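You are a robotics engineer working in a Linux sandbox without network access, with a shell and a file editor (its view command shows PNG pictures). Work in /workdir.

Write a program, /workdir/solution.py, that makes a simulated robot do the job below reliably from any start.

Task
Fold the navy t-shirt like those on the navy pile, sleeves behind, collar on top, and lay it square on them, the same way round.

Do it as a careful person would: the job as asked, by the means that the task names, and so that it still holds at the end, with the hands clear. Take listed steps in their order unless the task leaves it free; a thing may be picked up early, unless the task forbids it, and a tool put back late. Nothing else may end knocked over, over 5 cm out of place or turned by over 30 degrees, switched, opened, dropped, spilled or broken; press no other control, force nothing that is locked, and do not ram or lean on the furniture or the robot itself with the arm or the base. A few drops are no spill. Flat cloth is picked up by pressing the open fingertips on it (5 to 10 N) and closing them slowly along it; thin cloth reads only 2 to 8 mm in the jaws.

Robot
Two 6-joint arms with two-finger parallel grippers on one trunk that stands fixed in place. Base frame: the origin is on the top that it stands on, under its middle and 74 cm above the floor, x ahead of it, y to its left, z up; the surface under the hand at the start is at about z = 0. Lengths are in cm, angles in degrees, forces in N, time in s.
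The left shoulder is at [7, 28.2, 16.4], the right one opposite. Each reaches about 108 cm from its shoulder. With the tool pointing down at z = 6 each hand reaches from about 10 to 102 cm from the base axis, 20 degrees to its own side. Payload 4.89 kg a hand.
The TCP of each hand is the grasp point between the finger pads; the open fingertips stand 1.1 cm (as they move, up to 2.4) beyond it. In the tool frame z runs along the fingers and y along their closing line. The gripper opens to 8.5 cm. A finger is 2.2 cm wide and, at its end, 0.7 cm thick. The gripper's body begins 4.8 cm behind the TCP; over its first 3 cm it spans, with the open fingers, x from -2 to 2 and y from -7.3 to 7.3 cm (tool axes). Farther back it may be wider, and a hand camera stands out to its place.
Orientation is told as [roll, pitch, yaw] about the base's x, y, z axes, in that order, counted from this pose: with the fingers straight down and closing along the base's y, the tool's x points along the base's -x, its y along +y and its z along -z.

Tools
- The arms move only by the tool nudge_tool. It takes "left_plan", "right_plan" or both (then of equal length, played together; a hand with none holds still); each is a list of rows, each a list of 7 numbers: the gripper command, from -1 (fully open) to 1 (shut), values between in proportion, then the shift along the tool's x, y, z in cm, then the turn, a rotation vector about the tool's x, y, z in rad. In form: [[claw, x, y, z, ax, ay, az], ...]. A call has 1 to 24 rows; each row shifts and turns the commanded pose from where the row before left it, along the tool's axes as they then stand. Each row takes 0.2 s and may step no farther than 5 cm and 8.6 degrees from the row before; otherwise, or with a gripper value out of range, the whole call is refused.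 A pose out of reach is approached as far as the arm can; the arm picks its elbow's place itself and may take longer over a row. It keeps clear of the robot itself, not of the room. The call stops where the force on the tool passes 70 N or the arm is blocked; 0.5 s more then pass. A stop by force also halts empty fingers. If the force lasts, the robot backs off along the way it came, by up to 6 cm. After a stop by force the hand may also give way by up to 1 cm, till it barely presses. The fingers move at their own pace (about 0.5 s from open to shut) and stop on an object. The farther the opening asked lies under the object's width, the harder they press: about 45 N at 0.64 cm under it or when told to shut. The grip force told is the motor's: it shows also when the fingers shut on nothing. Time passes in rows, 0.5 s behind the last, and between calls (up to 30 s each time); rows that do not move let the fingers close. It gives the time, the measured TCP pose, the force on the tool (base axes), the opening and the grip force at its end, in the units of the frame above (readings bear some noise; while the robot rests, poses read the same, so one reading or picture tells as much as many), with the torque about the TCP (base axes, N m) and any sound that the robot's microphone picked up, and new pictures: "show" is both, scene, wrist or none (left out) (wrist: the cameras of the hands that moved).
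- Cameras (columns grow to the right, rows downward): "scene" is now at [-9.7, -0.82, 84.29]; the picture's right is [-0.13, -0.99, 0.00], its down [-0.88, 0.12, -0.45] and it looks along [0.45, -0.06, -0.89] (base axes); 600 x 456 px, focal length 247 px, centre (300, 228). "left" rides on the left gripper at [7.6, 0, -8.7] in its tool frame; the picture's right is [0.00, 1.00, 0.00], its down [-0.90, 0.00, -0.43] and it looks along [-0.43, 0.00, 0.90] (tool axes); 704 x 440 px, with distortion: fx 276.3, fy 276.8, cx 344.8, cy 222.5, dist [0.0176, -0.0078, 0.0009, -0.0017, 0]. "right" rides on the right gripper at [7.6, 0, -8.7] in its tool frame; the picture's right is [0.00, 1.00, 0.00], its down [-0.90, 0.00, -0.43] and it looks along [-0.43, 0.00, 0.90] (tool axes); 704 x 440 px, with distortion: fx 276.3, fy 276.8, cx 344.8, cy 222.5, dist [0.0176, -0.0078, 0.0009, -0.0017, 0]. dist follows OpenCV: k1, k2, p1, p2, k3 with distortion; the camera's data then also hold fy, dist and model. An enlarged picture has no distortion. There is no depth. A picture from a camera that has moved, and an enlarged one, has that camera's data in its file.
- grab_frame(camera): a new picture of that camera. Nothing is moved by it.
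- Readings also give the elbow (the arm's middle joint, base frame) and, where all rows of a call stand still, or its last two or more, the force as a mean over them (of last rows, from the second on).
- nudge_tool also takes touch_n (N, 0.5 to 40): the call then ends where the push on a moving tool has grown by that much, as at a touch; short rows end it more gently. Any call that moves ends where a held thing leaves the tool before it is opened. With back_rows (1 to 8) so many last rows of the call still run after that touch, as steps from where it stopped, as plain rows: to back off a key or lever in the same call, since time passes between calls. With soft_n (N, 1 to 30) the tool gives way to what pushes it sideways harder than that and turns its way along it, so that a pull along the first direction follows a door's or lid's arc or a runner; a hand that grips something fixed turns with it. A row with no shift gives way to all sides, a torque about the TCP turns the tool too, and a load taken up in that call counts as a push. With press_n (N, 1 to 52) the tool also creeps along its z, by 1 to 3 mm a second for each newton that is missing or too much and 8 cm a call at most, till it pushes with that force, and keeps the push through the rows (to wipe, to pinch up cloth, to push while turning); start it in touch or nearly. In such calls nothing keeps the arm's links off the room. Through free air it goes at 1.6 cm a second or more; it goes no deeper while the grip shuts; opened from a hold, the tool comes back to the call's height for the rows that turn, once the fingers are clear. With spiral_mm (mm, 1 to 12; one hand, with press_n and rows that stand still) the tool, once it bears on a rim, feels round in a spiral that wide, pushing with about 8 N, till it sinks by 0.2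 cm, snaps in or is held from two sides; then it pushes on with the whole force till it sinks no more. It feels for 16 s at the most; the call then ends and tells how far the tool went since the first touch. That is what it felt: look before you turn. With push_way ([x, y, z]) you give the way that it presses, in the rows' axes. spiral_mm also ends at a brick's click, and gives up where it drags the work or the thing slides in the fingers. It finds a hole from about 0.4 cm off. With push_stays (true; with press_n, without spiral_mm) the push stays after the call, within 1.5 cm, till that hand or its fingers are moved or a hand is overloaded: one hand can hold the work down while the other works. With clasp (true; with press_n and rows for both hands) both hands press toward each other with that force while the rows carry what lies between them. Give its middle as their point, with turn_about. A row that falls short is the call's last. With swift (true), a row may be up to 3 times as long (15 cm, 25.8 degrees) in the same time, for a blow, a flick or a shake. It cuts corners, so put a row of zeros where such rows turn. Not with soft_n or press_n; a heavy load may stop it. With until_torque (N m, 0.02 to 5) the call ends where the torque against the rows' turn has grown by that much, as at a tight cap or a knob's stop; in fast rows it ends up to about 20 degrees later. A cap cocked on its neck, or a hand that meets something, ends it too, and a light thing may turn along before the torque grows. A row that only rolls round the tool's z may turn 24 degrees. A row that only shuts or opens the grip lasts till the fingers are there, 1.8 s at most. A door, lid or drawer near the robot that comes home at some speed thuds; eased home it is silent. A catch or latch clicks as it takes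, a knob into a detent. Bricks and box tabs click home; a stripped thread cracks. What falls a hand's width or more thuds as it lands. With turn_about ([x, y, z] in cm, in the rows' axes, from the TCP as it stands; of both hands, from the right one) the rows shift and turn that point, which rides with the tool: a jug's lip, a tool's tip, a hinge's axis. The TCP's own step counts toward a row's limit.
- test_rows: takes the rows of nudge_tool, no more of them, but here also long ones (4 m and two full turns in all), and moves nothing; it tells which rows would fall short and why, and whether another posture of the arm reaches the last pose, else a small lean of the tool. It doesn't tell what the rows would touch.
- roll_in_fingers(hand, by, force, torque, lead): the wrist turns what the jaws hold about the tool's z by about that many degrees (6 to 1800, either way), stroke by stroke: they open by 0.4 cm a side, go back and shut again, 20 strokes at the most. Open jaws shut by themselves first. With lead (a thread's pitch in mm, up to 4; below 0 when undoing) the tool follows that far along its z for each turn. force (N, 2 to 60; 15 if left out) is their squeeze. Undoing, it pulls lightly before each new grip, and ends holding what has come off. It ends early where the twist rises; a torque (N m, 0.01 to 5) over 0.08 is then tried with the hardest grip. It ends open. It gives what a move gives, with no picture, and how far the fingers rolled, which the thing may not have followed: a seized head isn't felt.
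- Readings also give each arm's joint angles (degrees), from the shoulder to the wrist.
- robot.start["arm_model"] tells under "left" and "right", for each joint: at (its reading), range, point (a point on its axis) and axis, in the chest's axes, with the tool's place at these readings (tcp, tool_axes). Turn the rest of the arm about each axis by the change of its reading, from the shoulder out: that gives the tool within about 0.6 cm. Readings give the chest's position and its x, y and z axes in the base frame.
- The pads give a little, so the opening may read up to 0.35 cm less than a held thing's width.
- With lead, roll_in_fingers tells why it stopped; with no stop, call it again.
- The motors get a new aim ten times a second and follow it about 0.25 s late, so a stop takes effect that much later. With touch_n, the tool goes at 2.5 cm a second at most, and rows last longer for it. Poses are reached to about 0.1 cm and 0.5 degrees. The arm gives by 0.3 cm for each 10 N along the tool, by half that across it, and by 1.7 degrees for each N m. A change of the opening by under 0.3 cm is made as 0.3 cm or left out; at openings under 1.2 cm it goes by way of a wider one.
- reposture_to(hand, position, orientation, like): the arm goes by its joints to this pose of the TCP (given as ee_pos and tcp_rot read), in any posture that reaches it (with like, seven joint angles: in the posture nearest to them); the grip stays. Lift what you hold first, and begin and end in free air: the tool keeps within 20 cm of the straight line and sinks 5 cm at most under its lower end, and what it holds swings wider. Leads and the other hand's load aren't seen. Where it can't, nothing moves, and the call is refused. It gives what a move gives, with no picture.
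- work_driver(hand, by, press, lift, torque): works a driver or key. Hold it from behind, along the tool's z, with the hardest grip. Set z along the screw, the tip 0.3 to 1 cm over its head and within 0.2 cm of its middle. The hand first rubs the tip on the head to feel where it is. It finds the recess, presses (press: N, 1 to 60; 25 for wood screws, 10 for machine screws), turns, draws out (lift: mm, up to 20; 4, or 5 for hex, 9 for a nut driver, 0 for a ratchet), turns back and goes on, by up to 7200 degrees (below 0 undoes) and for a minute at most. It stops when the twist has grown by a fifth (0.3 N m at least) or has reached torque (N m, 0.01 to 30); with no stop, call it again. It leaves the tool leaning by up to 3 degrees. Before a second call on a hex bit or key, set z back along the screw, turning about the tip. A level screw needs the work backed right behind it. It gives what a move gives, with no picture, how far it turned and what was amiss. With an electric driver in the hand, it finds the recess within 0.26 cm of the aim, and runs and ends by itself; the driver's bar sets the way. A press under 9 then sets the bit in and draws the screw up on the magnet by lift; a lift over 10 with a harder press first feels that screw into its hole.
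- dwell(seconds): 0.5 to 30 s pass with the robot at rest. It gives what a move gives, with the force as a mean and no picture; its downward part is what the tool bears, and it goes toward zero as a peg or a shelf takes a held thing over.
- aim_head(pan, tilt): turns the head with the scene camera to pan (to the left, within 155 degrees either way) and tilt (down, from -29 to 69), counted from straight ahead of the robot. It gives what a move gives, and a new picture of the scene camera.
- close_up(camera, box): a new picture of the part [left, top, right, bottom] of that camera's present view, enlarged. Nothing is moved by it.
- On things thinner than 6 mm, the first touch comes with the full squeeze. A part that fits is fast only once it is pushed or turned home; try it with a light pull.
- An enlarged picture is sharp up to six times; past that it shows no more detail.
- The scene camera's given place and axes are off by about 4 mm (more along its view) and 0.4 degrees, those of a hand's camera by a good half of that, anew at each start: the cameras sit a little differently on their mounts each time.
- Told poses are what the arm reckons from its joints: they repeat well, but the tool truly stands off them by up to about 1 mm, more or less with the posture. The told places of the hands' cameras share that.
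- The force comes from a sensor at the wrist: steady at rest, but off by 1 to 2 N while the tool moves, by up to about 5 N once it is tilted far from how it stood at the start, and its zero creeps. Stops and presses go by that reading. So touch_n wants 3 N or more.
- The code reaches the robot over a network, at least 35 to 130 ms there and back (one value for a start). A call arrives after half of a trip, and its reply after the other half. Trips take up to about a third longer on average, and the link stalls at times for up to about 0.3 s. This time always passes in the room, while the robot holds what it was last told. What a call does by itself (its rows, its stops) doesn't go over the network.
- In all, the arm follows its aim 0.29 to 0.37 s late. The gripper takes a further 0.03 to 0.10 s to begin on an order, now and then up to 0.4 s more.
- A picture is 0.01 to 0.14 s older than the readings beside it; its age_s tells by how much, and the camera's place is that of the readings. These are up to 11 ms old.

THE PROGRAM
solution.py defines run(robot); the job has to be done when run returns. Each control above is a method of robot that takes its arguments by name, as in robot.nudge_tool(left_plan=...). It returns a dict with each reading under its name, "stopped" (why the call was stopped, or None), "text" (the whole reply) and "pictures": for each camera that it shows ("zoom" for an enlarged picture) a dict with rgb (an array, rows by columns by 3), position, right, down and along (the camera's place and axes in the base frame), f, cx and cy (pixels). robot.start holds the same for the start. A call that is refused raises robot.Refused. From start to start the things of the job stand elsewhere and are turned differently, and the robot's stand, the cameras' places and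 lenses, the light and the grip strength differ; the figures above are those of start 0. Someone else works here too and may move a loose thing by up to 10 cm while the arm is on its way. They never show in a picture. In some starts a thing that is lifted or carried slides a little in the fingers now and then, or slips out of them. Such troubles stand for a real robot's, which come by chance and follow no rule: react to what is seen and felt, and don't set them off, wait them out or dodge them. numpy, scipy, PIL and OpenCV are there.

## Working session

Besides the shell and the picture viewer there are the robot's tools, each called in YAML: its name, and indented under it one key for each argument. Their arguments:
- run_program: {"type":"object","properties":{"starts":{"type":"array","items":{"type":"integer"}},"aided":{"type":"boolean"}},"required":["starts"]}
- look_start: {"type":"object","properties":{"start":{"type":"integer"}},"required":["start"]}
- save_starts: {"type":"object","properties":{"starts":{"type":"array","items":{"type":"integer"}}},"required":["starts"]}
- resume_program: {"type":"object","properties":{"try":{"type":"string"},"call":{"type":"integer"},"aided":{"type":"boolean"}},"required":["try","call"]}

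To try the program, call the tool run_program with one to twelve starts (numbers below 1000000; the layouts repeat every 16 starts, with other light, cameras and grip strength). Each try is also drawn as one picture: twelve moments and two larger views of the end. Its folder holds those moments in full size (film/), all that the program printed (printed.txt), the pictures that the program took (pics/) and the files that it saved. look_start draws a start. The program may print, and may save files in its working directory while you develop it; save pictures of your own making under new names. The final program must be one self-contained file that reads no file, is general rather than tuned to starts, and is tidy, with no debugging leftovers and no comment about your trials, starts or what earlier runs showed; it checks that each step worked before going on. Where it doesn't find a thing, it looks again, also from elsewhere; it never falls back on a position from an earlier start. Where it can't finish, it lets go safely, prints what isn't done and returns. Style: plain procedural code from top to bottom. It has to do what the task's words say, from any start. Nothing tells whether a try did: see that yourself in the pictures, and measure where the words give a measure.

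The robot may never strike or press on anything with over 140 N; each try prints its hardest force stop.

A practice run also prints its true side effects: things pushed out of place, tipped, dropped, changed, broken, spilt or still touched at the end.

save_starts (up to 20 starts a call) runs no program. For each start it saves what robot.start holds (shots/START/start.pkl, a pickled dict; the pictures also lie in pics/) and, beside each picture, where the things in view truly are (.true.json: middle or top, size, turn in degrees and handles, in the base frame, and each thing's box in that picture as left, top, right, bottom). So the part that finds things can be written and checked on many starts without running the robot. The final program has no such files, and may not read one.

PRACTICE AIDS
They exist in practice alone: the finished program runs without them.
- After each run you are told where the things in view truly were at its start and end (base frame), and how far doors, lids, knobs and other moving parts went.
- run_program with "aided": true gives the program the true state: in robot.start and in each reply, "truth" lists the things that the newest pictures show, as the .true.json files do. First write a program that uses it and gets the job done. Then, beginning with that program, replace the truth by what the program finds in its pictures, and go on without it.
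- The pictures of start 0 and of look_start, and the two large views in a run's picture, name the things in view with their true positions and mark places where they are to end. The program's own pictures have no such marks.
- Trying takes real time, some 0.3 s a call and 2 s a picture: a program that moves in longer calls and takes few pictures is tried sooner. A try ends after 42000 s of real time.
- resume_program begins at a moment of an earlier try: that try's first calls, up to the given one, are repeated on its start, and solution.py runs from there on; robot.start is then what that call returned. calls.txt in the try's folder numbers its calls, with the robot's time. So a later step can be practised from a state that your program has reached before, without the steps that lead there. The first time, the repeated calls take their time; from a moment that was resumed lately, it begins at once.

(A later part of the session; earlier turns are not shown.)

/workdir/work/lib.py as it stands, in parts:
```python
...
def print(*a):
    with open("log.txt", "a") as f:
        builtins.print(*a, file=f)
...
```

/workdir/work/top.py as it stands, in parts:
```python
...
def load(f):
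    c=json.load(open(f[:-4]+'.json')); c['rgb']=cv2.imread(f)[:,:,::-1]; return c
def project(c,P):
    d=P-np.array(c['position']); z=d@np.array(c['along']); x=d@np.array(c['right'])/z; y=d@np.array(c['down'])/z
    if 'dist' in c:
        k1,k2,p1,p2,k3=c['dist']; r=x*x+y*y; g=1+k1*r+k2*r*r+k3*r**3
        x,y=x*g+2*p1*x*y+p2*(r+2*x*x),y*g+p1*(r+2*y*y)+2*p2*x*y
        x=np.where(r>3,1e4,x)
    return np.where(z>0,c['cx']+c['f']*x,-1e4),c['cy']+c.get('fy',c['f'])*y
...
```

```bash
cd /workdir; D=$(ls runs | tail -1 | cut -c1-3); ls runs/${D}_start0; cat runs/${D}_start*/log.txt | cut -c1-260
```

```text
calls.txt
film
film.png
log.txt
pics
printed.txt
solution.py
side 1 y0 12 hx 15 near left [(30, 0)] 
side 1 y0 12 hx 15 near right [] left hand row 2, 5 (row 2: meet the other arm; short by 1.4 cm; ) | right hand row 2 (row 2: meet the other arm; short by 2.6 cm; )
side 1 y0 7 hx 10 near left [(30, 0), (35, 15)] 
side 1 y0 7 hx 10 near right [] left hand row 2, 3 (row 2: meet the other arm; short by 1.1 cm; ) | right hand row 2, 3 (row 2: meet the other arm; short by 3.4 cm; )
side 1 y0 7 hx 15 near left [(10, 0), (20, 0)] 
side 1 y0 7 hx 15 near right [(25, 0), (35, 0)] 
side 1 y0 2 hx 15 near left [(0, 0), (10, 0)] 
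side 1 y0 2 hx 15 near right [(0, 0), (10, 0)] 
side 1 y0 -3 hx 15 near left [(0, 0), (10, 0)] 
side 1 y0 -3 hx 15 near right [(0, 0), (10, 0)] 
side 1 y0 -8 hx 15 near left [(0, 0), (10, 0)] 
side 1 y0 -8 hx 15 near right [(0, 0), (10, 0)] 
pile 0 dl -1 [] left hand row 2, 3, 5 (row 2: joint 3 at its end (1 is at the shoulder); short by 13.2 cm; )
pile 0 dl 1 [] left hand row 2, 3, 4, 5 (row 2: joint 3 at its end (1 is at the shoulder); short by 13.2 cm; )
pile 0 dl 3 [] left hand row 2, 3, 4, 5 (row 2: joint 3 at its end (1 is at the shoulder); short by 13.2 cm; )
pile 0 dl 5 [] left hand row 2, 3, 4, 5 (row 2: joint 3 at its end (1 is at the shoulder); short by 13.2 cm; )
pile 0 dl 7 [0] 
pile 4 dl -1 [] left hand row 4 (row 4: meet the other arm; short by 0.9 cm; ; turned by [10.0, -28.0, 0.0] )
pile 4 dl 1 [45, 60] 
pile 8 dl -1 [30, 45] 
pile 12 dl -1 [15] 
pile 12 dl 1 [15] 
pile 12 dl 3 [15] 
pile 12 dl 5 [0, 15] 
pile 1 dl -1 [0, 15] 
pile 5 dl -1 [] left hand row 2, 3, 4, 5, 6, 7 (row 2: joint 3 at its end (1 is at the shoulder); short by 22.8 cm; )
pile 5 dl 1 [] left hand row 2, 3, 4, 5, 6, 7 (row 2: joint 3 at its end (1 is at the shoulder); short by 22.8 cm; )
pile 5 dl 3 [] left hand row 2, 3, 4, 5, 6, 7 (row 2: joint 3 at its end (1 is at the shoulder); short by 22.8 cm; )
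pile 5 dl 5 [] left hand row 2, 3, 4, 5, 6, 7 (row 2: joint 3 at its end (1 is at the shoulder); short by 22.8 cm; )
pile 5 dl 7 [] left hand row 2, 3, 4, 5, 6, 7 (row 2: joint 3 at its end (1 is at the shoulder); short by 22.8 cm; )
pile 9 dl -1 [0, 15, 30] 
pile 13 dl -1 [] left hand row 2, 3, 4, 5, 6, 7 (row 2: joint 3 at its end (1 is at the shoulder); short by 20.0 cm; )
pile 13 dl 1 [] left hand row 2, 3, 4, 5, 6, 7 (row 2: joint 3 at its end (1 is at the shoulder); short by 20.0 cm; )
pile 13 dl 3 [] left hand row 2, 3, 4, 5, 6, 7 (row 2: joint 3 at its end (1 is at the shoulder); short by 20.0 cm; )
pile 13 dl 5 [] left hand row 2, 3, 4, 5, 6, 7 (row 2: joint 3 at its end (1 is at the shoulder); short by 20.0 cm; )
pile 13 dl 7 [] left hand row 2, 3, 4, 5, 6, 7 (row 2: joint 3 at its end (1 is at the shoulder); short by 20.0 cm; )
pile 2 dl -1 [] left hand row 2, 3, 4, 5, 6 (row 2: joint 3 at its end (1 is at the shoulder); short by 16.6 cm; )
pile 2 dl 1 [] left hand row 2, 3, 4, 5, 6 (row 2: joint 3 at its end (1 is at the shoulder); short by 16.6 cm; )
pile 2 dl 3 [] left hand row 2, 3, 4, 5, 6 (row 2: joint 3 at its end (1 is at the shoulder); short by 16.6 cm; )
pile 2 dl 5 [] left hand row 2, 3, 4, 5, 6 (row 2: joint 3 at its end (1 is at the shoulder); short by 16.6 cm; )
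pile 2 dl 7 [] left hand row 2, 3, 4, 5, 6 (row 2: joint 3 at its end (1 is at the shoulder); short by 16.6 cm; )
pile 6 dl -1 [0, 15] 
pile 10 dl -1 [30, 45, 60] 
pile 14 dl -1 [0, 15, 30, 45] 
pile 3 dl -1 [15, 30, 45, 60] 
pile 7 dl -1 [] left hand row 2, 3, 4, 5, 6 (row 2: joint 3 at its end (1 is at the shoulder); short by 17.5 cm; )
pile 7 dl 1 [] left hand row 2, 3, 4, 5, 6 (row 2: joint 3 at its end (1 is at the shoulder); short by 17.5 cm; )
pile 7 dl 3 [] left hand row 2, 3, 4, 5, 6 (row 2: joint 3 at its end (1 is at the shoulder); short by 17.5 cm; )
pile 7 dl 5 [] left hand row 2, 3, 4, 5, 6 (row 2: joint 3 at its end (1 is at the shoulder); short by 17.5 cm; )
pile 7 dl 7 [] left hand row 2, 3, 4, 5, 6 (row 2: joint 3 at its end (1 is at the shoulder); short by 17.5 cm; )
pile 11 dl -1 [] left hand row 2, 3, 4, 5, 6 (row 2: joint 3 at its end (1 is at the shoulder); short by 16.0 cm; )
pile 11 dl 1 [] left hand row 2, 3, 4, 5, 6 (row 2: joint 3 at its end (1 is at the shoulder); short by 16.0 cm; )
pile 11 dl 3 [] left hand row 2, 3, 4, 5, 6 (row 2: joint 3 at its end (1 is at the shoulder); short by 16.0 cm; )
pile 11 dl 5 [] left hand row 2, 3, 4, 5, 6 (row 2: joint 3 at its end (1 is at the shoulder); short by 16.0 cm; )
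pile 11 dl 7 [] left hand row 2, 3, 4, 5, 6 (row 2: joint 3 at its end (1 is at the shoulder); short by 16.0 cm; )
pile 15 dl -1 [15, 30, 45, 60] 
side -1 y0 12 hx 15 near left [(0, 0), (10, 0)] 
side -1 y0 12 hx 15 near right [(0, 0), (10, 0)] 
side -1 y0 7 hx 10 near left [(0, 0), (10, 0)] 
side -1 y0 7 hx 10 near right [(0, 0), (10, 0)] 
side -1 y0 7 hx 15 near left [(0, 0), (10, 0)] 
side -1 y0 7 hx 15 near right [(0, 0), (10, 0)] 
side -1 y0 2 hx 15 near left [(0, 0), (10, 0)] 
side -1 y0 2 hx 15 near right [(0, 0), (10, 0)] 
side -1 y0 -3 hx 15 near left [(0, 0), (10, 0)] 
side -1 y0 -3 hx 15 near right [(0, 0), (10, 0)] 
side -1 y0 -8 hx 15 near left [(30, 15), (35, 15)] 
side -1 y0 -8 hx 15 near right [(20, 0), (25, 0)] 
hem 12 15 0 0 left hand row 3 (row 3: meet the robot's body; short by 0.6 cm; )
hem 12 15 8 0 OK
hem 7 10 0 0 right hand row 3 (row 3: meet the robot's body; short by 2.1 cm; )
hem 7 10 8 0 right hand row 3 (row 3: meet the robot's body; short by 2.1 cm; )
hem 7 10 15 0 left hand row 2, 3, 4, 5 (row 2: meet the other arm; short by 0.8 cm; ) | right hand row 3, 4 (row 3: meet the robot's body; short by 2.1 cm; )
hem 7 10 15 8 right hand row 3 (row 3: meet the robot's body; short by 2.1 cm; )
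hem 7 10 20 15 right hand row 3 (row 3: meet the robot's body; short by 1.9 cm; )
hem 7 10 -8 -8 left hand row 3, 4 (row 3: meet the robot's body; short by 2.1 cm; ) | right hand row 3 (row 3: meet the robot's body; short by 2.2 cm; )
hem 7 10 -15 -15 left hand row 2, 3, 4, 5 (row 2: meet the robot's body; short by 1.8 cm; ) | right hand row 3 (row 3: meet the robot's body; short by 2.2 cm; )
hem 7 10 25 25 right hand row 3 (row 3: meet the robot's body; short by 1.8 cm; )
hem 7 15 0 0 OK
hem 2 15 0 0 OK
hem -3 15 0 0 OK
hem -8 15 0 0 OK
```

```bash
cd /workdir; ls; ls work runs; cat work/lib.py; cat work/e4.py
```

```text
pics
runs
shots
solution.py
start0
work
runs:
002_start0
003_start1
004_start1
004_start3
004_start6
006_start0
006_start10
006_start13
006_start16
006_start18
006_start2
006_start23
006_start26
006_start29
006_start32
006_start34
006_start7
007_start0
007_start10
007_start13
007_start16
007_start18
007_start2
007_start7

work:
cat.py
crop.py
e1.py
e2.py
e3.py
e4.py
e5.py
lib.py
m0.png
m1.png
m2.png
m3.png
mont.py
sig.py
sigs.py
top.py
tr.py
v.png
import time
import numpy as np
import cv2
from scipy.spatial.transform import Rotation as Rot

DOWN = np.diag([-1.0, 1.0, -1.0])
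HANDS = ("left", "right")
S = {}

def ori(yaw=0.0, pitch=0.0, roll=0.0):
    return Rot.from_euler("xyz", [roll, pitch, yaw], degrees=True).as_matrix() @ DOWN

def note(r):
    S["last"] = r
    return r

def pose(h):
    r = S["last"]
    ro, pi, ya = r[h + "_tcp_rot"]
    return np.array(r[h + "_ee_pos"], float), ori(ya, pi, ro)

def claw(width):
    return float(np.clip(1 - 2 * width / 8.5, -1, 1))

def brief(tag=""):
    r = S["last"]
    print(f"[{tag}] t={r['clock']} real={time.time()-S['t0']:.0f} stop={r['stopped']}")
    for h in HANDS:
        print("    ", h, r[h+"_ee_pos"], r[h+"_tcp_rot"], "F", r[h+"_wrist_force"], "w", r[h+"_gripper_width"], r[h+"_gripper_force"], "q", r.get(h+"_joint angles"))

def begin(robot):
    S["robot"] = robot
    S["t0"] = time.time()
    note(robot.start)
    S["claw"] = {h: (1.0 if robot.start[h+"_gripper_width"] < 1.2 else claw(robot.start[h+"_gripper_width"])) for h in HANDS}

def play(paths, **kw):
    """paths: hand -> list of (p, R, claw)"""
    n = max(len(v) for v in paths.values())
    for i in range(0, n, 24):
        args = {}
        for h, path in paths.items():
            path = path + [path[-1]] * (n - len(path))
            p, R = pose(h) if i == 0 else path[i - 1][:2]
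            rows = []
            for q, Q, c in path[i:i + 24]:
                rows.append([float(c)] + [float(v) for v in R.T @ (q - p)] + [float(v) for v in Rot.from_matrix(R.T @ Q).as_rotvec()])
                p, R = q, Q
                S["claw"][h] = c
            args[h + "_plan"] = rows
        r = note(S["robot"].nudge_tool(**args, **kw))
        if r["stopped"]:
            break
    return r

def go(step=4.5, turn=8.0, **kw):
    """left=[(p,R,[width]),...]: straight legs, both hands in step"""
    legs = {h: kw.pop(h) for h in HANDS if h in kw}
    cur = {h: pose(h) for h in legs}
    cl = dict(S["claw"])
    paths = {h: [] for h in legs}
    for k in range(max(len(v) for v in legs.values())):
        tg = {}
        n = 1
        for h, v in legs.items():
            w = v[min(k, len(v) - 1)]
            q = np.array(w[0], float) if w[0] is not None else cur[h][0]
            Q = w[1] if len(w) > 1 and w[1] is not None else cur[h][1]
            if len(w) > 2:
                cl[h] = claw(w[2])
            rv = Rot.from_matrix(cur[h][1].T @ Q).as_rotvec()
            tg[h] = (q, Q, rv)
            n = max(n, int(np.ceil(np.linalg.norm(q - cur[h][0]) / step)), int(np.ceil(np.degrees(np.linalg.norm(rv)) / turn)))
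        for h, (q, Q, rv) in tg.items():
            p, R = cur[h]
            for i in range(1, n + 1):
                paths[h].append((p + (q - p) * i / n, R @ Rot.from_rotvec(rv * i / n).as_matrix(), cl[h]))
            cur[h] = (q, Q)
    return play(paths, **kw)

def test(**legs):
    args = {}
    for h, v in legs.items():
        p, R = pose(h)
        rows = []
        for w in v:
            q, Q = np.array(w[0], float), w[1]
            c = claw(w[2]) if len(w) > 2 else claw(4)
            rows.append([c] + [float(x) for x in R.T @ (q - p)] + [float(x) for x in Rot.from_matrix(R.T @ Q).as_rotvec()])
            p, R = q, Q
        args[h + "_plan"] = rows
    try:
        return S["robot"].test_rows(**args)
    except S["robot"].Refused as e:
        return {"text": "REFUSED " + str(e)}

def RX(a): return Rot.from_euler("x", a, degrees=True).as_matrix()
def RY(a): return Rot.from_euler("y", a, degrees=True).as_matrix()
def RZ(a): return Rot.from_euler("z", a, degrees=True).as_matrix()
TIP = 2.35
def tcp(tip, R):
    return np.array(tip, float) - TIP * R[:, 2]

def truth():
    for t in S["last"].get("truth", []):
        if t["name"] == "navy t-shirt":
            print("   TRUE", t["centre"], t["own_corners"], t["neck"], "top", t["top_z"], t["lies_open"])
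            return t

def zoom(x0=8, x1=64, y0=-30, y1=40):
    c = S["robot"].start["pictures"]["scene"] if "cam" not in S else S["cam"]
    P = np.array([[x, y, 0] for x in (x0, x1) for y in (y0, y1)], float) - c["position"]
    u = c["cx"] + c["f"] * (P @ c["right"]) / (P @ c["along"]); v = c["cy"] + c["f"] * (P @ c["down"]) / (P @ c["along"])
    return S["robot"].close_up(camera="scene", box=[int(max(0, u.min())), int(max(0, v.min())), int(min(600, u.max())), int(min(456, v.max()))])

def pinch(sweeps, w0, force=6.0, n=4, wait=2, **kw):
    """sweeps: hand -> base-frame vector that the TCP travels while the fingers close"""
    args = {}
    for h, s in sweeps.items():
        p, R = pose(h)
        d = R.T @ np.array(s, float) / n
        w = w0[h] if isinstance(w0, dict) else w0
        rows = [[claw(w), 0, 0, 0, 0, 0, 0]] * wait
        for i in range(1, n + 1):
            wi = w * (1 - i / n)
            rows.append([claw(wi) if wi > 1.2 else 1.0, *map(float, d), 0, 0, 0])
        rows.append([1.0, 0, 0, 0, 0, 0, 0])
        args[h + "_plan"] = rows
        S["claw"][h] = 1.0
    return note(S["robot"].nudge_tool(**args, press_n=force, **kw))

import builtins
def print(*a):
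    with open("log.txt", "a") as f:
        builtins.print(*a, file=f)
UP = np.array([0, 0, 1.0])
def unit(a):
    return np.array([np.cos(np.radians(a)), np.sin(np.radians(a)), 0.0])
def about(axis, deg):
    return Rot.from_rotvec(np.array(axis, float) * np.radians(deg)).as_matrix()
def ok(**legs):
    t = test(**legs)["text"]
    return "every row" in t, t
UP = np.array([0, 0, 1.0])
def yaw_for(b):
    a = np.degrees(np.arctan2(b[1], b[0])) - 90
    return (a + 90) % 180 - 90

def run(robot):
    begin(robot)
    no = startno(robot)
    V = dict(hem="y", p=2.0, w=3.0, sp=None, tilt=0, roll=0, h=1.0, slv="y", wo=1.8)
    V.update({0: dict(h=1.3), 2: dict(p=1.5, w=2.5), 7: dict(p=2.5, w=2.0), 10: dict(p=3.0, w=4.0),
              13: dict(hem="diag", p=3.0, w=3.5, sp=2.5), 16: dict(hem="diag", p=2.2, w=3.0, sp=1.5, h=1.3),
              18: dict(roll=35, h=1.6), 23: dict(tilt=25), 26: dict(hem="anti", tilt=25, slv="mid"),
              29: dict(roll=-15, h=1.2), 32: dict(p=1.1, w=2.0), 34: dict(hem="x", tilt=25, sp=3.0)}[no])
    print(no, V)
    for s in (1, -1):
        t = truth()
        oc = np.array(t["own_corners"]); y0 = t["neck"][1]
        hc = oc[1 if s > 0 else 0].copy(); sc = oc[2 if s > 0 else 3] + [-0.9, s * 0.55, 0]
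        hem, slv = "left", "right"
        w = V["w"]; F = 9.6
        G = {}
        tl = V["tilt"]
        if V["hem"] == "y":
            b = np.array([0, -s, 0.]); pin = hc + [1.3 + 1.1 * (1 - np.cos(np.radians(tl))) - (1.0 if tl else 0), 0, 0] + b * V["p"]
            G[hem] = (pin, b, ori(0, tl), RX(s * V["roll"]) @ ori(0, tl / 2), b, tl)
        elif V["hem"] == "diag":
            b = np.array([1, -s, 0.]) / 2 ** .5
            G[hem] = (hc + b * V["p"], b, ori(s * 45), ori(-s * 45), b * [-1, 1, 1], 0)
        elif V["hem"] == "anti":
            b = np.array([1, s, 0.]) / 2 ** .5
            G[hem] = (hc + np.array([1, -s, 0.]) * 0.9, b * 0, ori(-s * 45, tl), ori(0, 0), np.array([0, -s, 0.]), tl)
        else:
            b = np.array([1, 0, 0.])
            G[hem] = (hc + [V["p"], -s * 0.5, 0], b, RX(s * tl) @ ori(90), RX(s * 45) @ ori(90), np.array([0, -s, 0.]), tl)
        sp = V["sp"] or V["p"]
        if V["slv"] == "y":
            b = np.array([0, -s, 0.])
            G[slv] = (sc + [-0.3, 0, 0] + b * sp, b, ori(0), RX(s * V["roll"]) @ ori(0), b, 0)
        else:
            b = np.array([0.526, -s * 0.85, 0])
            G[slv] = (sc + [-4.4, -s * 2.75, 0] + b * sp, b, ori(s * 31.7), ori(-s * 31.7), b * [-1, 1, 1], 0)
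        app, arcs, sw, away = {}, {}, {}, {}
        n = 11
        for h, (pin, b, R0, R1, br, tl) in G.items():
            pin = pin.copy(); pin[2] = 0.35 + 1.1 * np.sin(np.radians(tl))
            c = pin - b * w / 2
            sw[h] = b * w / 2
            app[h] = [(tcp(c + 5 * UP, R0), R0, w), (tcp(c - 0.1 * UP, R0), R0, w)]
            d = s * (pin[1] - y0) - F
            rv = Rot.from_matrix(R0.T @ R1).as_rotvec()
            hh = V["h"] + (0.3 if (s < 0 and h == slv) else 0) + 1.1 * abs(R1[2, 0])
            out = []
            for i in range(1, n + 1):
                f = i / n; a = np.pi * f
                g = 0.5 * (1 - np.cos(a)) * 0.3 + 0.7 * f
                tip = np.array([pin[0], pin[1] - s * 2 * d * g, pin[2] + (hh - pin[2]) * f + 0.7 * d * np.sin(a) * (1 - 0.25 * f)])
                R = R0 @ Rot.from_rotvec(rv * f).as_matrix()
                out.append((tcp(tip, R), R, 1.0))
            p = out[-1][0]; cw = claw(V["wo"])
            lift = 0.5 * UP if V["roll"] > 0 else 0 * UP
            out += [(p + br * 0.05, R1, 1.0), (p + br * 0.3 + lift, R1, cw), (p + br * 0.9 + lift, R1, cw)] + [(p + br * k + lift, R1, cw) for k in (2.2, 3.6, 5.0)] + [(p + br * 6 + 2 * UP, R1, cw), (p + br * 6 + 6 * UP, R1, cw)]
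            arcs[h] = out
        if s > 0:
            app[hem].insert(0, ([34, 18, 16], G[hem][2], w)); app[slv].insert(0, ([56, -2, 18], G[slv][2], w))
        r = test(**{h: app[h] + [x[:2] for x in arcs[h][1::2]] for h in G})
        print(r["text"])
        if "every row" not in r["text"]:
            return
        go(**app)
        pinch(sw, w, show="wrist"); brief("pinch"); truth()
        play({h: a[:n] for h, a in arcs.items()}, show="wrist"); brief("over"); truth()
        play({h: a[n:] for h, a in arcs.items()})
        go(left=[([hc[0] + 9, y0 + 1, 12], ori(0), 8.5)], right=[([sc[0] + 7, y0 - 2, 14], ori(0), 8.5)], show="both"); brief("away"); truth()
```

```bash
cd /workdir; cat work/e5.py; cat work/top.py; cat work/cat.py; cat work/crop.py; cat shots/0/pics/000_scene.true.json | head -c 3000; ls shots/0 shots/0/pics
```

```text
PILES = [(32.2,-34.9,-15),(36.5,-28.4,-6),(34.6,-39.6,-12),(26.6,-24.3,12),(26.6,-32.5,19),(29.7,-48.2,-15),(35.1,-27,-5),(37.2,-39.5,-12),(23.5,-22.7,-14),(27.7,-25.3,-10),(29.9,-35.4,21),(38.3,-39.4,-6),(31.4,-33.4,-1),(32.7,-40.5,-23),(24.2,-20.6,-19),(27.4,-25.9,1)]
def short(t):
    import re
    return re.sub(r"would fall short: |the arm would | and [0-9.]+ degrees|no clear posture reaches the last pose from here|another posture of the arm reaches the last pose|degrees about the base axes|it does with the tool ", "", t).replace("\n", " | ")[:230]
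def run(robot):
    begin(robot)
    no = startno(robot)
    go(right=[([45,-20,25], ori(0))], left=[([45,20,25],ori(0))])
    L = [(12,15),(7,10),(7,15),(2,15),(-3,15),(-8,15)]
    if no in (0, 2):
        s = 1 if no == 0 else -1
        for y0, hx in L:
            for near, far, m in (("left", "right", 1), ("right", "left", -1)):
                found = []
                for th in (0, 10, 20, 25, 30, 35):
                    for ts in (0, 15, 30):
                        R0, R1, Rs = ori(0, th), ori(0, 0), ori(0, ts)
                        P = lambda u, v, z: np.array([hx + u, y0 + s * v, z])
                        a = [([34, m * 18, 16], R0), (tcp(P(1.3, 15.6, 5), R0), R0), (tcp(P(1.3, 15.6, .3), R0), R0), (tcp(P(1.3, 13.6, .3), R0), R0), (tcp(P(1.3, 9.6, 3), ori(0, th * .7)), ori(0, th * .7)), (tcp(P(1.3, 5.6, 1), ori(0, th * .4)), ori(0, th * .4)), (tcp(P(1.3, 0, 1), ori(0, th * .4)), ori(0, th * .4))]
                        b = [([56, -m * 2, 18], Rs), (tcp(P(33.4, 24.8, 5), Rs), Rs), (tcp(P(33.4, 24.8, .3), Rs), Rs), (tcp(P(33.4, 22.8, .3), Rs), Rs), (tcp(P(33.4, 9.6, 9), Rs), Rs), (tcp(P(33.4, -3.6, 1), R1), R1), (tcp(P(33.4, -9, 1), R1), R1)]
                        g, t = ok(**{near: a, far: b})
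                        if g:
                            found.append((th, ts)); break
                    if len(found) >= 2: break
                print("side", s, "y0", y0, "hx", hx, "near", near, found, "" if found else short(t))
    if no == 7:
        for y0, hx in L:
            for rl, rr in ((0, 0), (8, 0), (15, 0), (15, 8), (20, 15), (-8, -8), (-15, -15), (25,25)):
                d = {}
                for h, s, ro in (("left", 1, rl), ("right", -1, rr)):
                    R = RX(ro) @ ori(-s * 90); R1 = ori(-s * 90)
                    P = lambda u, z: np.array([hx + u, y0 + s * 7.5, z])
                    d[h] = [([35, y0 + s * 10, 15], R1), (tcp(P(1, 5), R), R), (tcp(P(1, .3), R), R), (tcp(P(3, .3), R), R), (tcp(P(8, 8), R), R), (tcp(P(22, 14), R1), R1), (tcp(P(46, 1.5), R1), R1)]
                g, t = ok(**d)
                print("hem", y0, hx, rl, rr, "OK" if g else short(t))
                if g: break
    if no in (10, 13, 16, 18):
        for i in range(16)[(10, 13, 16, 18).index(no)::4]:
            cx, cy, a = PILES[i]
            C = np.array([cx, cy, 0]); e = unit(a); n = unit(a + 90)
            for dl in (-1, 1, 3, 5, 7):
                found = []
                for tilt in (0, 15, 30, 45, 60):
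                    d = {}
                    for h, s in (("left", 1), ("right", -1)):
                        Rt = lambda k: about(n, k) @ ori(a - s * 90)
                        P = lambda u, z: C + (u - 11.45) * e + s * 7.5 * n + z * UP
                        d[h] = [([42, s * 7.5, 28], ori(-s * 90)), (tcp(P(20, 30), Rt(tilt)), Rt(tilt)), (tcp(P(dl, 29), Rt(tilt)), Rt(tilt)), (tcp(P(dl + 1, 24), Rt(tilt)), Rt(tilt)), (tcp(P(11, 18), Rt(tilt * .8)), Rt(tilt * .8)), (tcp(P(20, 8.5), Rt(0)), Rt(0)), (tcp(P(26, 8.5), Rt(0)), Rt(0))]
                    g, t = ok(**d)
                    if g: found.append(tilt)
                print("pile", i, "dl", dl, found, "" if found else short(t))
                if len(found) >= 2: break
import sys,json,cv2,numpy as np
def load(f):
    c=json.load(open(f[:-4]+'.json')); c['rgb']=cv2.imread(f)[:,:,::-1]; return c
def project(c,P):
    d=P-np.array(c['position']); z=d@np.array(c['along']); x=d@np.array(c['right'])/z; y=d@np.array(c['down'])/z
    if 'dist' in c:
        k1,k2,p1,p2,k3=c['dist']; r=x*x+y*y; g=1+k1*r+k2*r*r+k3*r**3
        x,y=x*g+2*p1*x*y+p2*(r+2*x*x),y*g+p1*(r+2*y*y)+2*p2*x*y
        x=np.where(r>3,1e4,x)
    return np.where(z>0,c['cx']+c['f']*x,-1e4),c['cy']+c.get('fy',c['f'])*y
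def top(c,x0,x1,y0,y1,z=0.4,s=10,grid=True):
    X,Y=np.meshgrid(x1-np.arange(int((x1-x0)*s))/s,y1-np.arange(int((y1-y0)*s))/s,indexing='ij')
    u,v=project(c,np.dstack([X,Y,np.full_like(X,z)]))
    im=cv2.remap(np.ascontiguousarray(c['rgb'][:,:,::-1]),(u-.5).astype('f4'),(v-.5).astype('f4'),cv2.INTER_LINEAR)
    im=(255*(im/255.)**0.7).astype(np.uint8)
    if grid:
        for x in range(int(np.ceil(x0/5))*5,int(x1)+1,5):
            cv2.putText(im,str(x),(0,int((x1-x)*s)+4),0,.4,(0,0,255),1)
            for y in range(int(np.ceil(y0/5))*5,int(y1)+1,5):
                cv2.circle(im,(int((y1-y)*s),int((x1-x)*s)),1,(0,255,255),-1)
        for y in range(int(np.ceil(y0/5))*5,int(y1)+1,5): cv2.putText(im,str(y),(int((y1-y)*s)-8,12),0,.4,(0,0,255),1)
    return im
if __name__=='__main__':
    x0,x1,y0,y1,z,s=map(float,sys.argv[1].split(',')); cols=int(sys.argv[2])
    ims=[]
    for f in sys.argv[3:]:
        im=top(load(f),x0,x1,y0,y1,z,s); cv2.putText(im,f.split('/')[1][:3]+' '+f.split('/')[-1][:-4],(25,im.shape[0]-8),0,.5,(0,255,0),2); ims.append(im)
    ims+=[ims[0]*0]*(-len(ims)%cols)
    cv2.imwrite('work/v.png',np.vstack([np.hstack(ims[i:i+cols]) for i in range(0,len(ims),cols)]))
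import sys,cv2,numpy as np
out=sys.argv[1]; cols=int(sys.argv[2]); W=int(sys.argv[3]); fs=sys.argv[4:]
ims=[]
for f in fs:
    im=cv2.imread(f); h,w=im.shape[:2]
    im=cv2.resize(im,(W,int(h*W/w)),interpolation=cv2.INTER_AREA if W<w else cv2.INTER_CUBIC)
    im=(255*(im/255.)**0.75).astype(np.uint8)
    cv2.putText(im,f.split('/')[-1][:-4],(5,18),0,0.6,(0,255,255),2); ims.append(im)
rows=[]
for i in range(0,len(ims),cols):
    r=ims[i:i+cols]; H=max(x.shape[0] for x in r)
    r=[np.pad(x,((0,H-x.shape[0]),(0,0),(0,0))) for x in r]+[np.zeros((H,W,3),np.uint8)]*(cols-len(r))
    rows.append(np.hstack(r))
cv2.imwrite(out,np.vstack(rows))
import sys,cv2,numpy as np
cols=int(sys.argv[1]); x0,y0,x1,y1=map(int,sys.argv[2].split(',')); sc=float(sys.argv[3]); ims=[]
for f in sys.argv[4:]:
    im=cv2.imread(f)
    if im is None: continue
    im=cv2.resize(im[y0:y1,x0:x1],None,fx=sc,fy=sc,interpolation=cv2.INTER_CUBIC if sc>1 else cv2.INTER_AREA)
    im=(255*(im/255.)**0.7).astype(np.uint8)
    cv2.putText(im,f.split('/')[1].replace('start','')+' '+f.split('/')[-1][:-4],(5,14),0,0.5,(0,255,255),1); ims.append(im)
ims+=[ims[0]*0]*(-len(ims)%cols)
cv2.imwrite('work/v.png',np.vstack([np.hstack(ims[i:i+cols]) for i in range(0,len(ims),cols)]))
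{"time_s": 0.0, "things": [{"name": "navy t-shirt", "centre": [38.1, 2.0, 0.2], "corners": [[49.6, 27.2, 0.3], [15.0, 18.6, 0.2], [15.0, -14.7, 0.2], [49.6, -23.2, 0.3]], "top_z": 0.8, "own_corners": [[15.0, -14.7, 0.2], [15.0, 18.6, 0.2], [49.6, 27.2, 0.3], [49.6, -23.2, 0.3]], "lies_open": 1.0, "neck": [58.4, 2.0, 0.2], "box": [211, 172, 338, 281]}, {"name": "mailing bags pack", "centre": [62.5, 45.0, 1.8], "size": [26.0, 16.0, 3.5], "yaw": -90.0, "tilt": 0, "foot_top_z": [0.0, 3.5], "box": [138, 157, 204, 199]}, {"name": "folded red t-shirt", "centre": [36.5, 40.8, 3.1], "size": [18.9, 22.9, 2.1], "yaw": -89.0, "tilt": 0, "foot_top_z": [1.8, 4.3], "box": [149, 205, 199, 259]}, {"name": "folded navy t-shirt", "centre": [32.2, -34.9, 5.2], "size": [18.9, 22.9, 2.1], "yaw": -105.0, "tilt": 0, "foot_top_z": [4.2, 6.2], "box": [353, 188, 403, 243]}, {"name": "folded red t-shirt", "centre": [36.9, 40.1, 1.0], "size": [18.9, 22.9, 2.1], "yaw": -91.0, "tilt": 0, "foot_top_z": [-0.2, 2.2], "box": [180, 209, 204, 260]}, {"name": "tissue paper pack", "centre": [62.5, -41.0, 1.8], "size": [26.0, 16.0, 3.5], "yaw": -90.0, "tilt": 0, "foot_top_z": [0.0, 3.5], "box": [337, 138, 406, 177]}, {"name": "folded navy t-shirt", "centre": [32.0, -35.4, 3.1], "size": [18.9, 22.9, 2.1], "yaw": -103.0, "tilt": 0, "foot_top_z": [1.8, 4.3], "box": [352, 196, 401, 246]}, {"name": "folded navy t-shirt", "centre": [32.4, -35.9, 1.0], "size": [18.9, 22.9, 2.1], "yaw": -106.0, "tilt": 0, "foot_top_z": [-0.2, 2.2], "box": [353, 232, 399, 248]}]}shots/0:
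pics
start.pkl

shots/0/pics:
000_left.json
000_left.png
000_left.true.json
000_right.json
000_right.png
000_right.true.json
000_scene.json
000_scene.png
000_scene.true.json
```

View /workdir/start0/pics/000_scene.png

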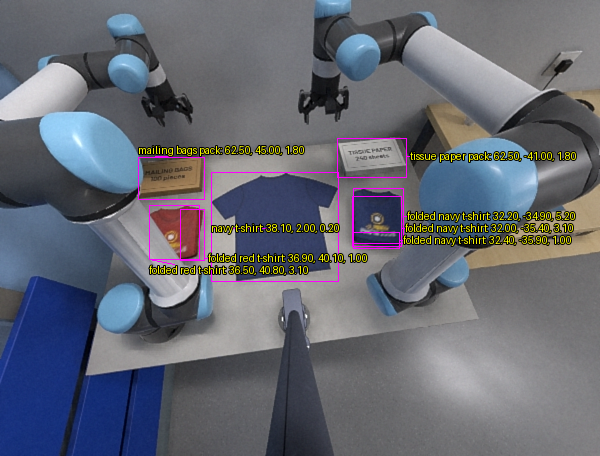

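```bash
cd /workdir; ls runs/006_start10 runs/006_start10/pics; cat runs/006_start10/log.txt | cut -c1-260; cat runs/006_start10/calls.txt | cut -c1-150
```

```text
runs/006_start10:
calls.txt
film
film.png
pics
printed.txt
solution.py

runs/006_start10/pics:
000_left.json
000_left.png
000_right.json
000_right.png
000_scene.json
000_scene.png
003_left.json
003_left.png
003_right.json
003_right.png
005_left.json
005_left.png
005_right.json
005_right.png
008_left.json
008_left.png
008_right.json
008_right.png
008_scene.json
008_scene.png
011_left.json
011_left.png
011_right.json
011_right.png
012_left.json
012_left.png
012_right.json
012_right.png
015_left.json
015_left.png
015_right.json
015_right.png
015_scene.json
015_scene.png
1 0.1 s test_rows
2 3.9 s nudge_tool
3 6.0 s nudge_tool
4 8.9 s nudge_tool
5 11.2 s nudge_tool
6 12.7 s nudge_tool
7 12.8 s test_rows
8 15.2 s nudge_tool
9 17.3 s nudge_tool
10 20.2 s nudge_tool
11 22.5 s nudge_tool
12 24.0 s nudge_toolcat: runs/006_start10/log.txt: No such file or directory
```

```bash
cd /workdir; python3 work/top.py 10,65,-20,22,0.5,12 2 runs/006_start10/pics/015_left.png runs/006_start10/pics/015_right.png; python3 work/cat.py work/m0.png 2 600 runs/006_start10/pics/015_scene.png runs/006_start10/pics/015_left.png
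```

```text
(no output)
```

View /workdir/work/v.png

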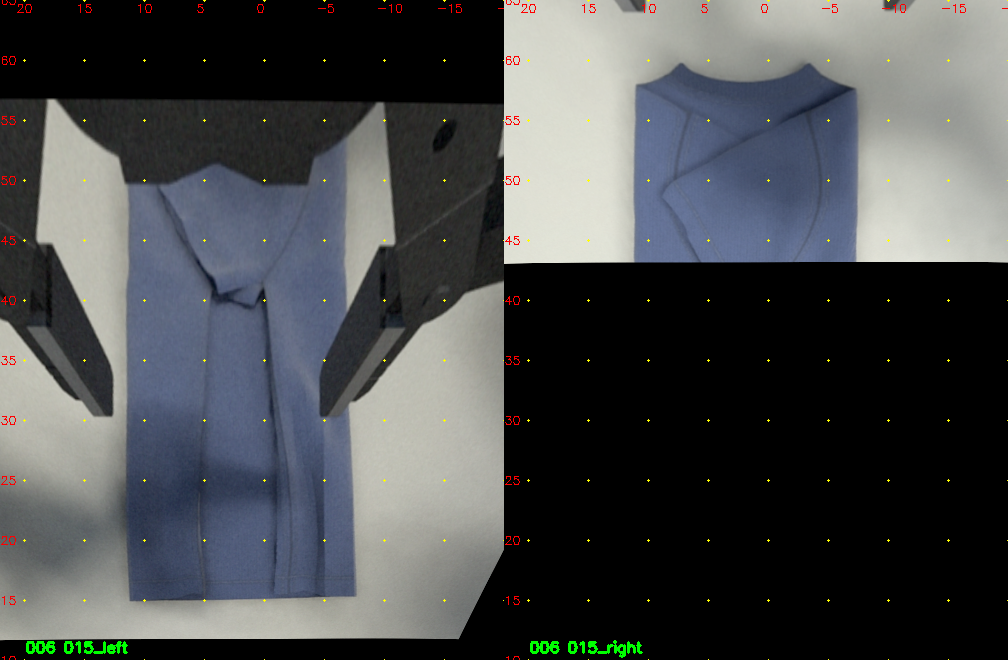

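```bash
cd /workdir; python3 - <<'E'
import pickle,numpy as np
s=pickle.load(open('shots/0/start.pkl','rb'))
print([k for k in s])
for h in ('left','right'):
    m=s['arm_model'][h]
    print(h, m if not isinstance(m,dict) else '')
    if isinstance(m,dict):
        for k,v in m.items():
            if isinstance(v,list) and v and isinstance(v[0],dict):
                for j in v: print('  ',j)
            else: print('  ',k,v)
E
ls shots
```

```text
['stopped', 'text', 'clock', 'left_ee_pos', 'left_tcp_rot', 'left_wrist_force', 'left_torque', 'left_gripper_width', 'left_gripper_force', 'left_joint angles', 'left_elbow', 'right_ee_pos', 'right_tcp_rot', 'right_wrist_force', 'right_torque', 'right_gripper_width', 'right_gripper_force', 'right_joint angles', 'right_elbow', 'chest position', 'chest axes', 'head pan, tilt', 'pictures', 'arm_model']
left 
   at [-4.34, 17.0, 0.0, 85.74, 102.77, 89.98, -4.35]
   range [[-170.0, 170.0], [-95.0, 112.0], [0.0, 0.0], [2.0, 164.0], [-66.0, 273.0], [-170.0, 170.0], [-175.0, 175.0]]
   point [[6.0, 42.0, 0.0], [7.04, 28.24, 0.0], [7.04, 28.24, 0.0], [18.44, 42.24, 40.65], [56.57, 45.14, 32.0], [57.53, 32.47, 32.0], [67.51, 33.23, 22.01]]
   axis [[0.0, 0.0, -1.0], [-0.0757, 0.9971, 0.0], [0.0, 0.0, 0.0], [-0.0757, 0.9971, 0.0], [0.0757, -0.9971, 0.0], [0.9971, 0.0757, 0.0006], [-0.0006, 0.0004, 1.0]]
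   slides [False, False, False, False, False, False, False]
   tcp [67.51, 33.22, 7.81]
   tool_axes [[-1.0, 0.0001, -0.0006], [0.0001, 1.0, -0.0004], [0.0006, -0.0004, -1.0]]
right 
   at [14.54, 5.13, 0.0, 89.64, 94.87, 89.95, 14.55]
   range [[-170.0, 170.0], [-95.0, 112.0], [0.0, 0.0], [2.0, 164.0], [-66.0, 273.0], [-170.0, 170.0], [-175.0, 175.0]]
   point [[6.0, -42.0, 0.0], [2.53, -28.64, 0.0], [2.53, -28.64, 0.0], [9.5, -40.37, 42.33], [47.31, -30.56, 39.08], [44.13, -18.27, 39.08], [53.82, -15.74, 29.09]]
   axis [[0.0, 0.0, 1.0], [-0.2511, 0.968, 0.0], [0.0, 0.0, 0.0], [-0.2511, 0.968, 0.0], [0.2511, -0.968, 0.0], [-0.968, -0.2511, -0.0018], [0.0015, 0.0013, -1.0]]
   slides [False, False, False, False, False, False, False]
   tcp [53.84, -15.72, 14.89]
   tool_axes [[-1.0, 0.0002, -0.0015], [0.0002, 1.0, 0.0013], [0.0015, 0.0013, -1.0]]
0
1
10
11
12
13
14
15
16
18
2
23
26
29
3
32
34
39
4
5
6
7
8
9
```

```bash
cd /workdir; python3 - <<'E'
import pickle,numpy as np,json,glob,sys
sys.path.insert(0,'work')
from top import *
import os
for n in sorted(map(int,os.listdir('shots')))[:17]:
    t=json.load(open(f'shots/{n}/pics/000_scene.true.json'))['things']
    sh=[x for x in t if x['name']=='navy t-shirt'][0]
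    y0=sh['neck'][1]; hx=sh['own_corners'][0][0]
    out=f'{n:2d}'
    for cam in ('scene','left','right'):
        c=load(f'shots/{n}/pics/000_{cam}.png')
        for P in ([hx+38,y0,0.3],[hx+50,y0,0]):
            u,v=project(c,np.array([P],float)); u,v=int(u[0]),int(v[0])
            if 3<u<c['rgb'].shape[1]-3 and 3<v<c['rgb'].shape[0]-3:
                out+=' '+str(tuple(int(a) for a in c['rgb'][v-2:v+3,u-2:u+3].reshape(-1,3).mean(0))).replace(' ','')
            else: out+=' -'
        out+=' |'
    print(out)
E
```

```text
 0 (56,64,99) (160,158,154) | (62,72,108) (162,162,158) | (55,63,96) (164,159,151) |
 1 (87,93,130) (230,209,190) | (99,117,172) (252,254,249) | (73,89,136) (214,219,209) |
 2 (54,64,99) (151,153,149) | (66,78,118) (185,183,174) | (56,64,98) (162,158,151) |
 3 (63,77,122) (176,180,181) | - (187,191,179) | (66,77,118) (187,186,177) |
 4 (75,87,119) (202,200,178) | (92,107,150) (241,241,221) | (66,76,108) (191,184,164) |
 5 (79,85,113) (207,193,167) | (88,93,124) (225,207,182) | (65,72,96) (173,162,142) |
 6 (67,74,105) (171,164,148) | (80,89,124) (188,181,167) | (56,67,100) (149,148,140) |
 7 (68,77,110) (189,181,166) | (69,82,121) (199,197,183) | (69,84,126) (194,199,189) |
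 8 (71,83,131) (196,195,194) | (73,80,121) (192,182,179) | (51,61,98) (154,152,152) |
 9 (55,63,96) (158,154,147) | (85,95,134) (225,217,199) | (51,58,86) (162,156,147) |
10 (69,81,113) (192,187,171) | (61,74,108) (172,171,157) | (60,73,108) (174,176,163) |
11 (73,84,122) (199,195,183) | (69,77,116) (191,184,176) | (72,80,119) (200,191,182) |
12 (46,53,80) (140,135,127) | (62,74,109) (169,171,163) | (58,66,96) (164,156,146) |
13 (45,52,79) (135,131,123) | (66,78,117) (187,185,175) | (47,55,86) (141,138,134) |
14 (75,84,119) (203,195,180) | (96,108,155) (245,239,225) | (58,65,94) (171,162,147) |
15 (61,72,115) (170,173,173) | (78,90,134) (201,200,197) | (60,72,117) (177,178,181) |
16 (62,72,108) (177,175,167) | (97,110,158) (243,241,231) | (66,77,116) (186,185,178) |
```

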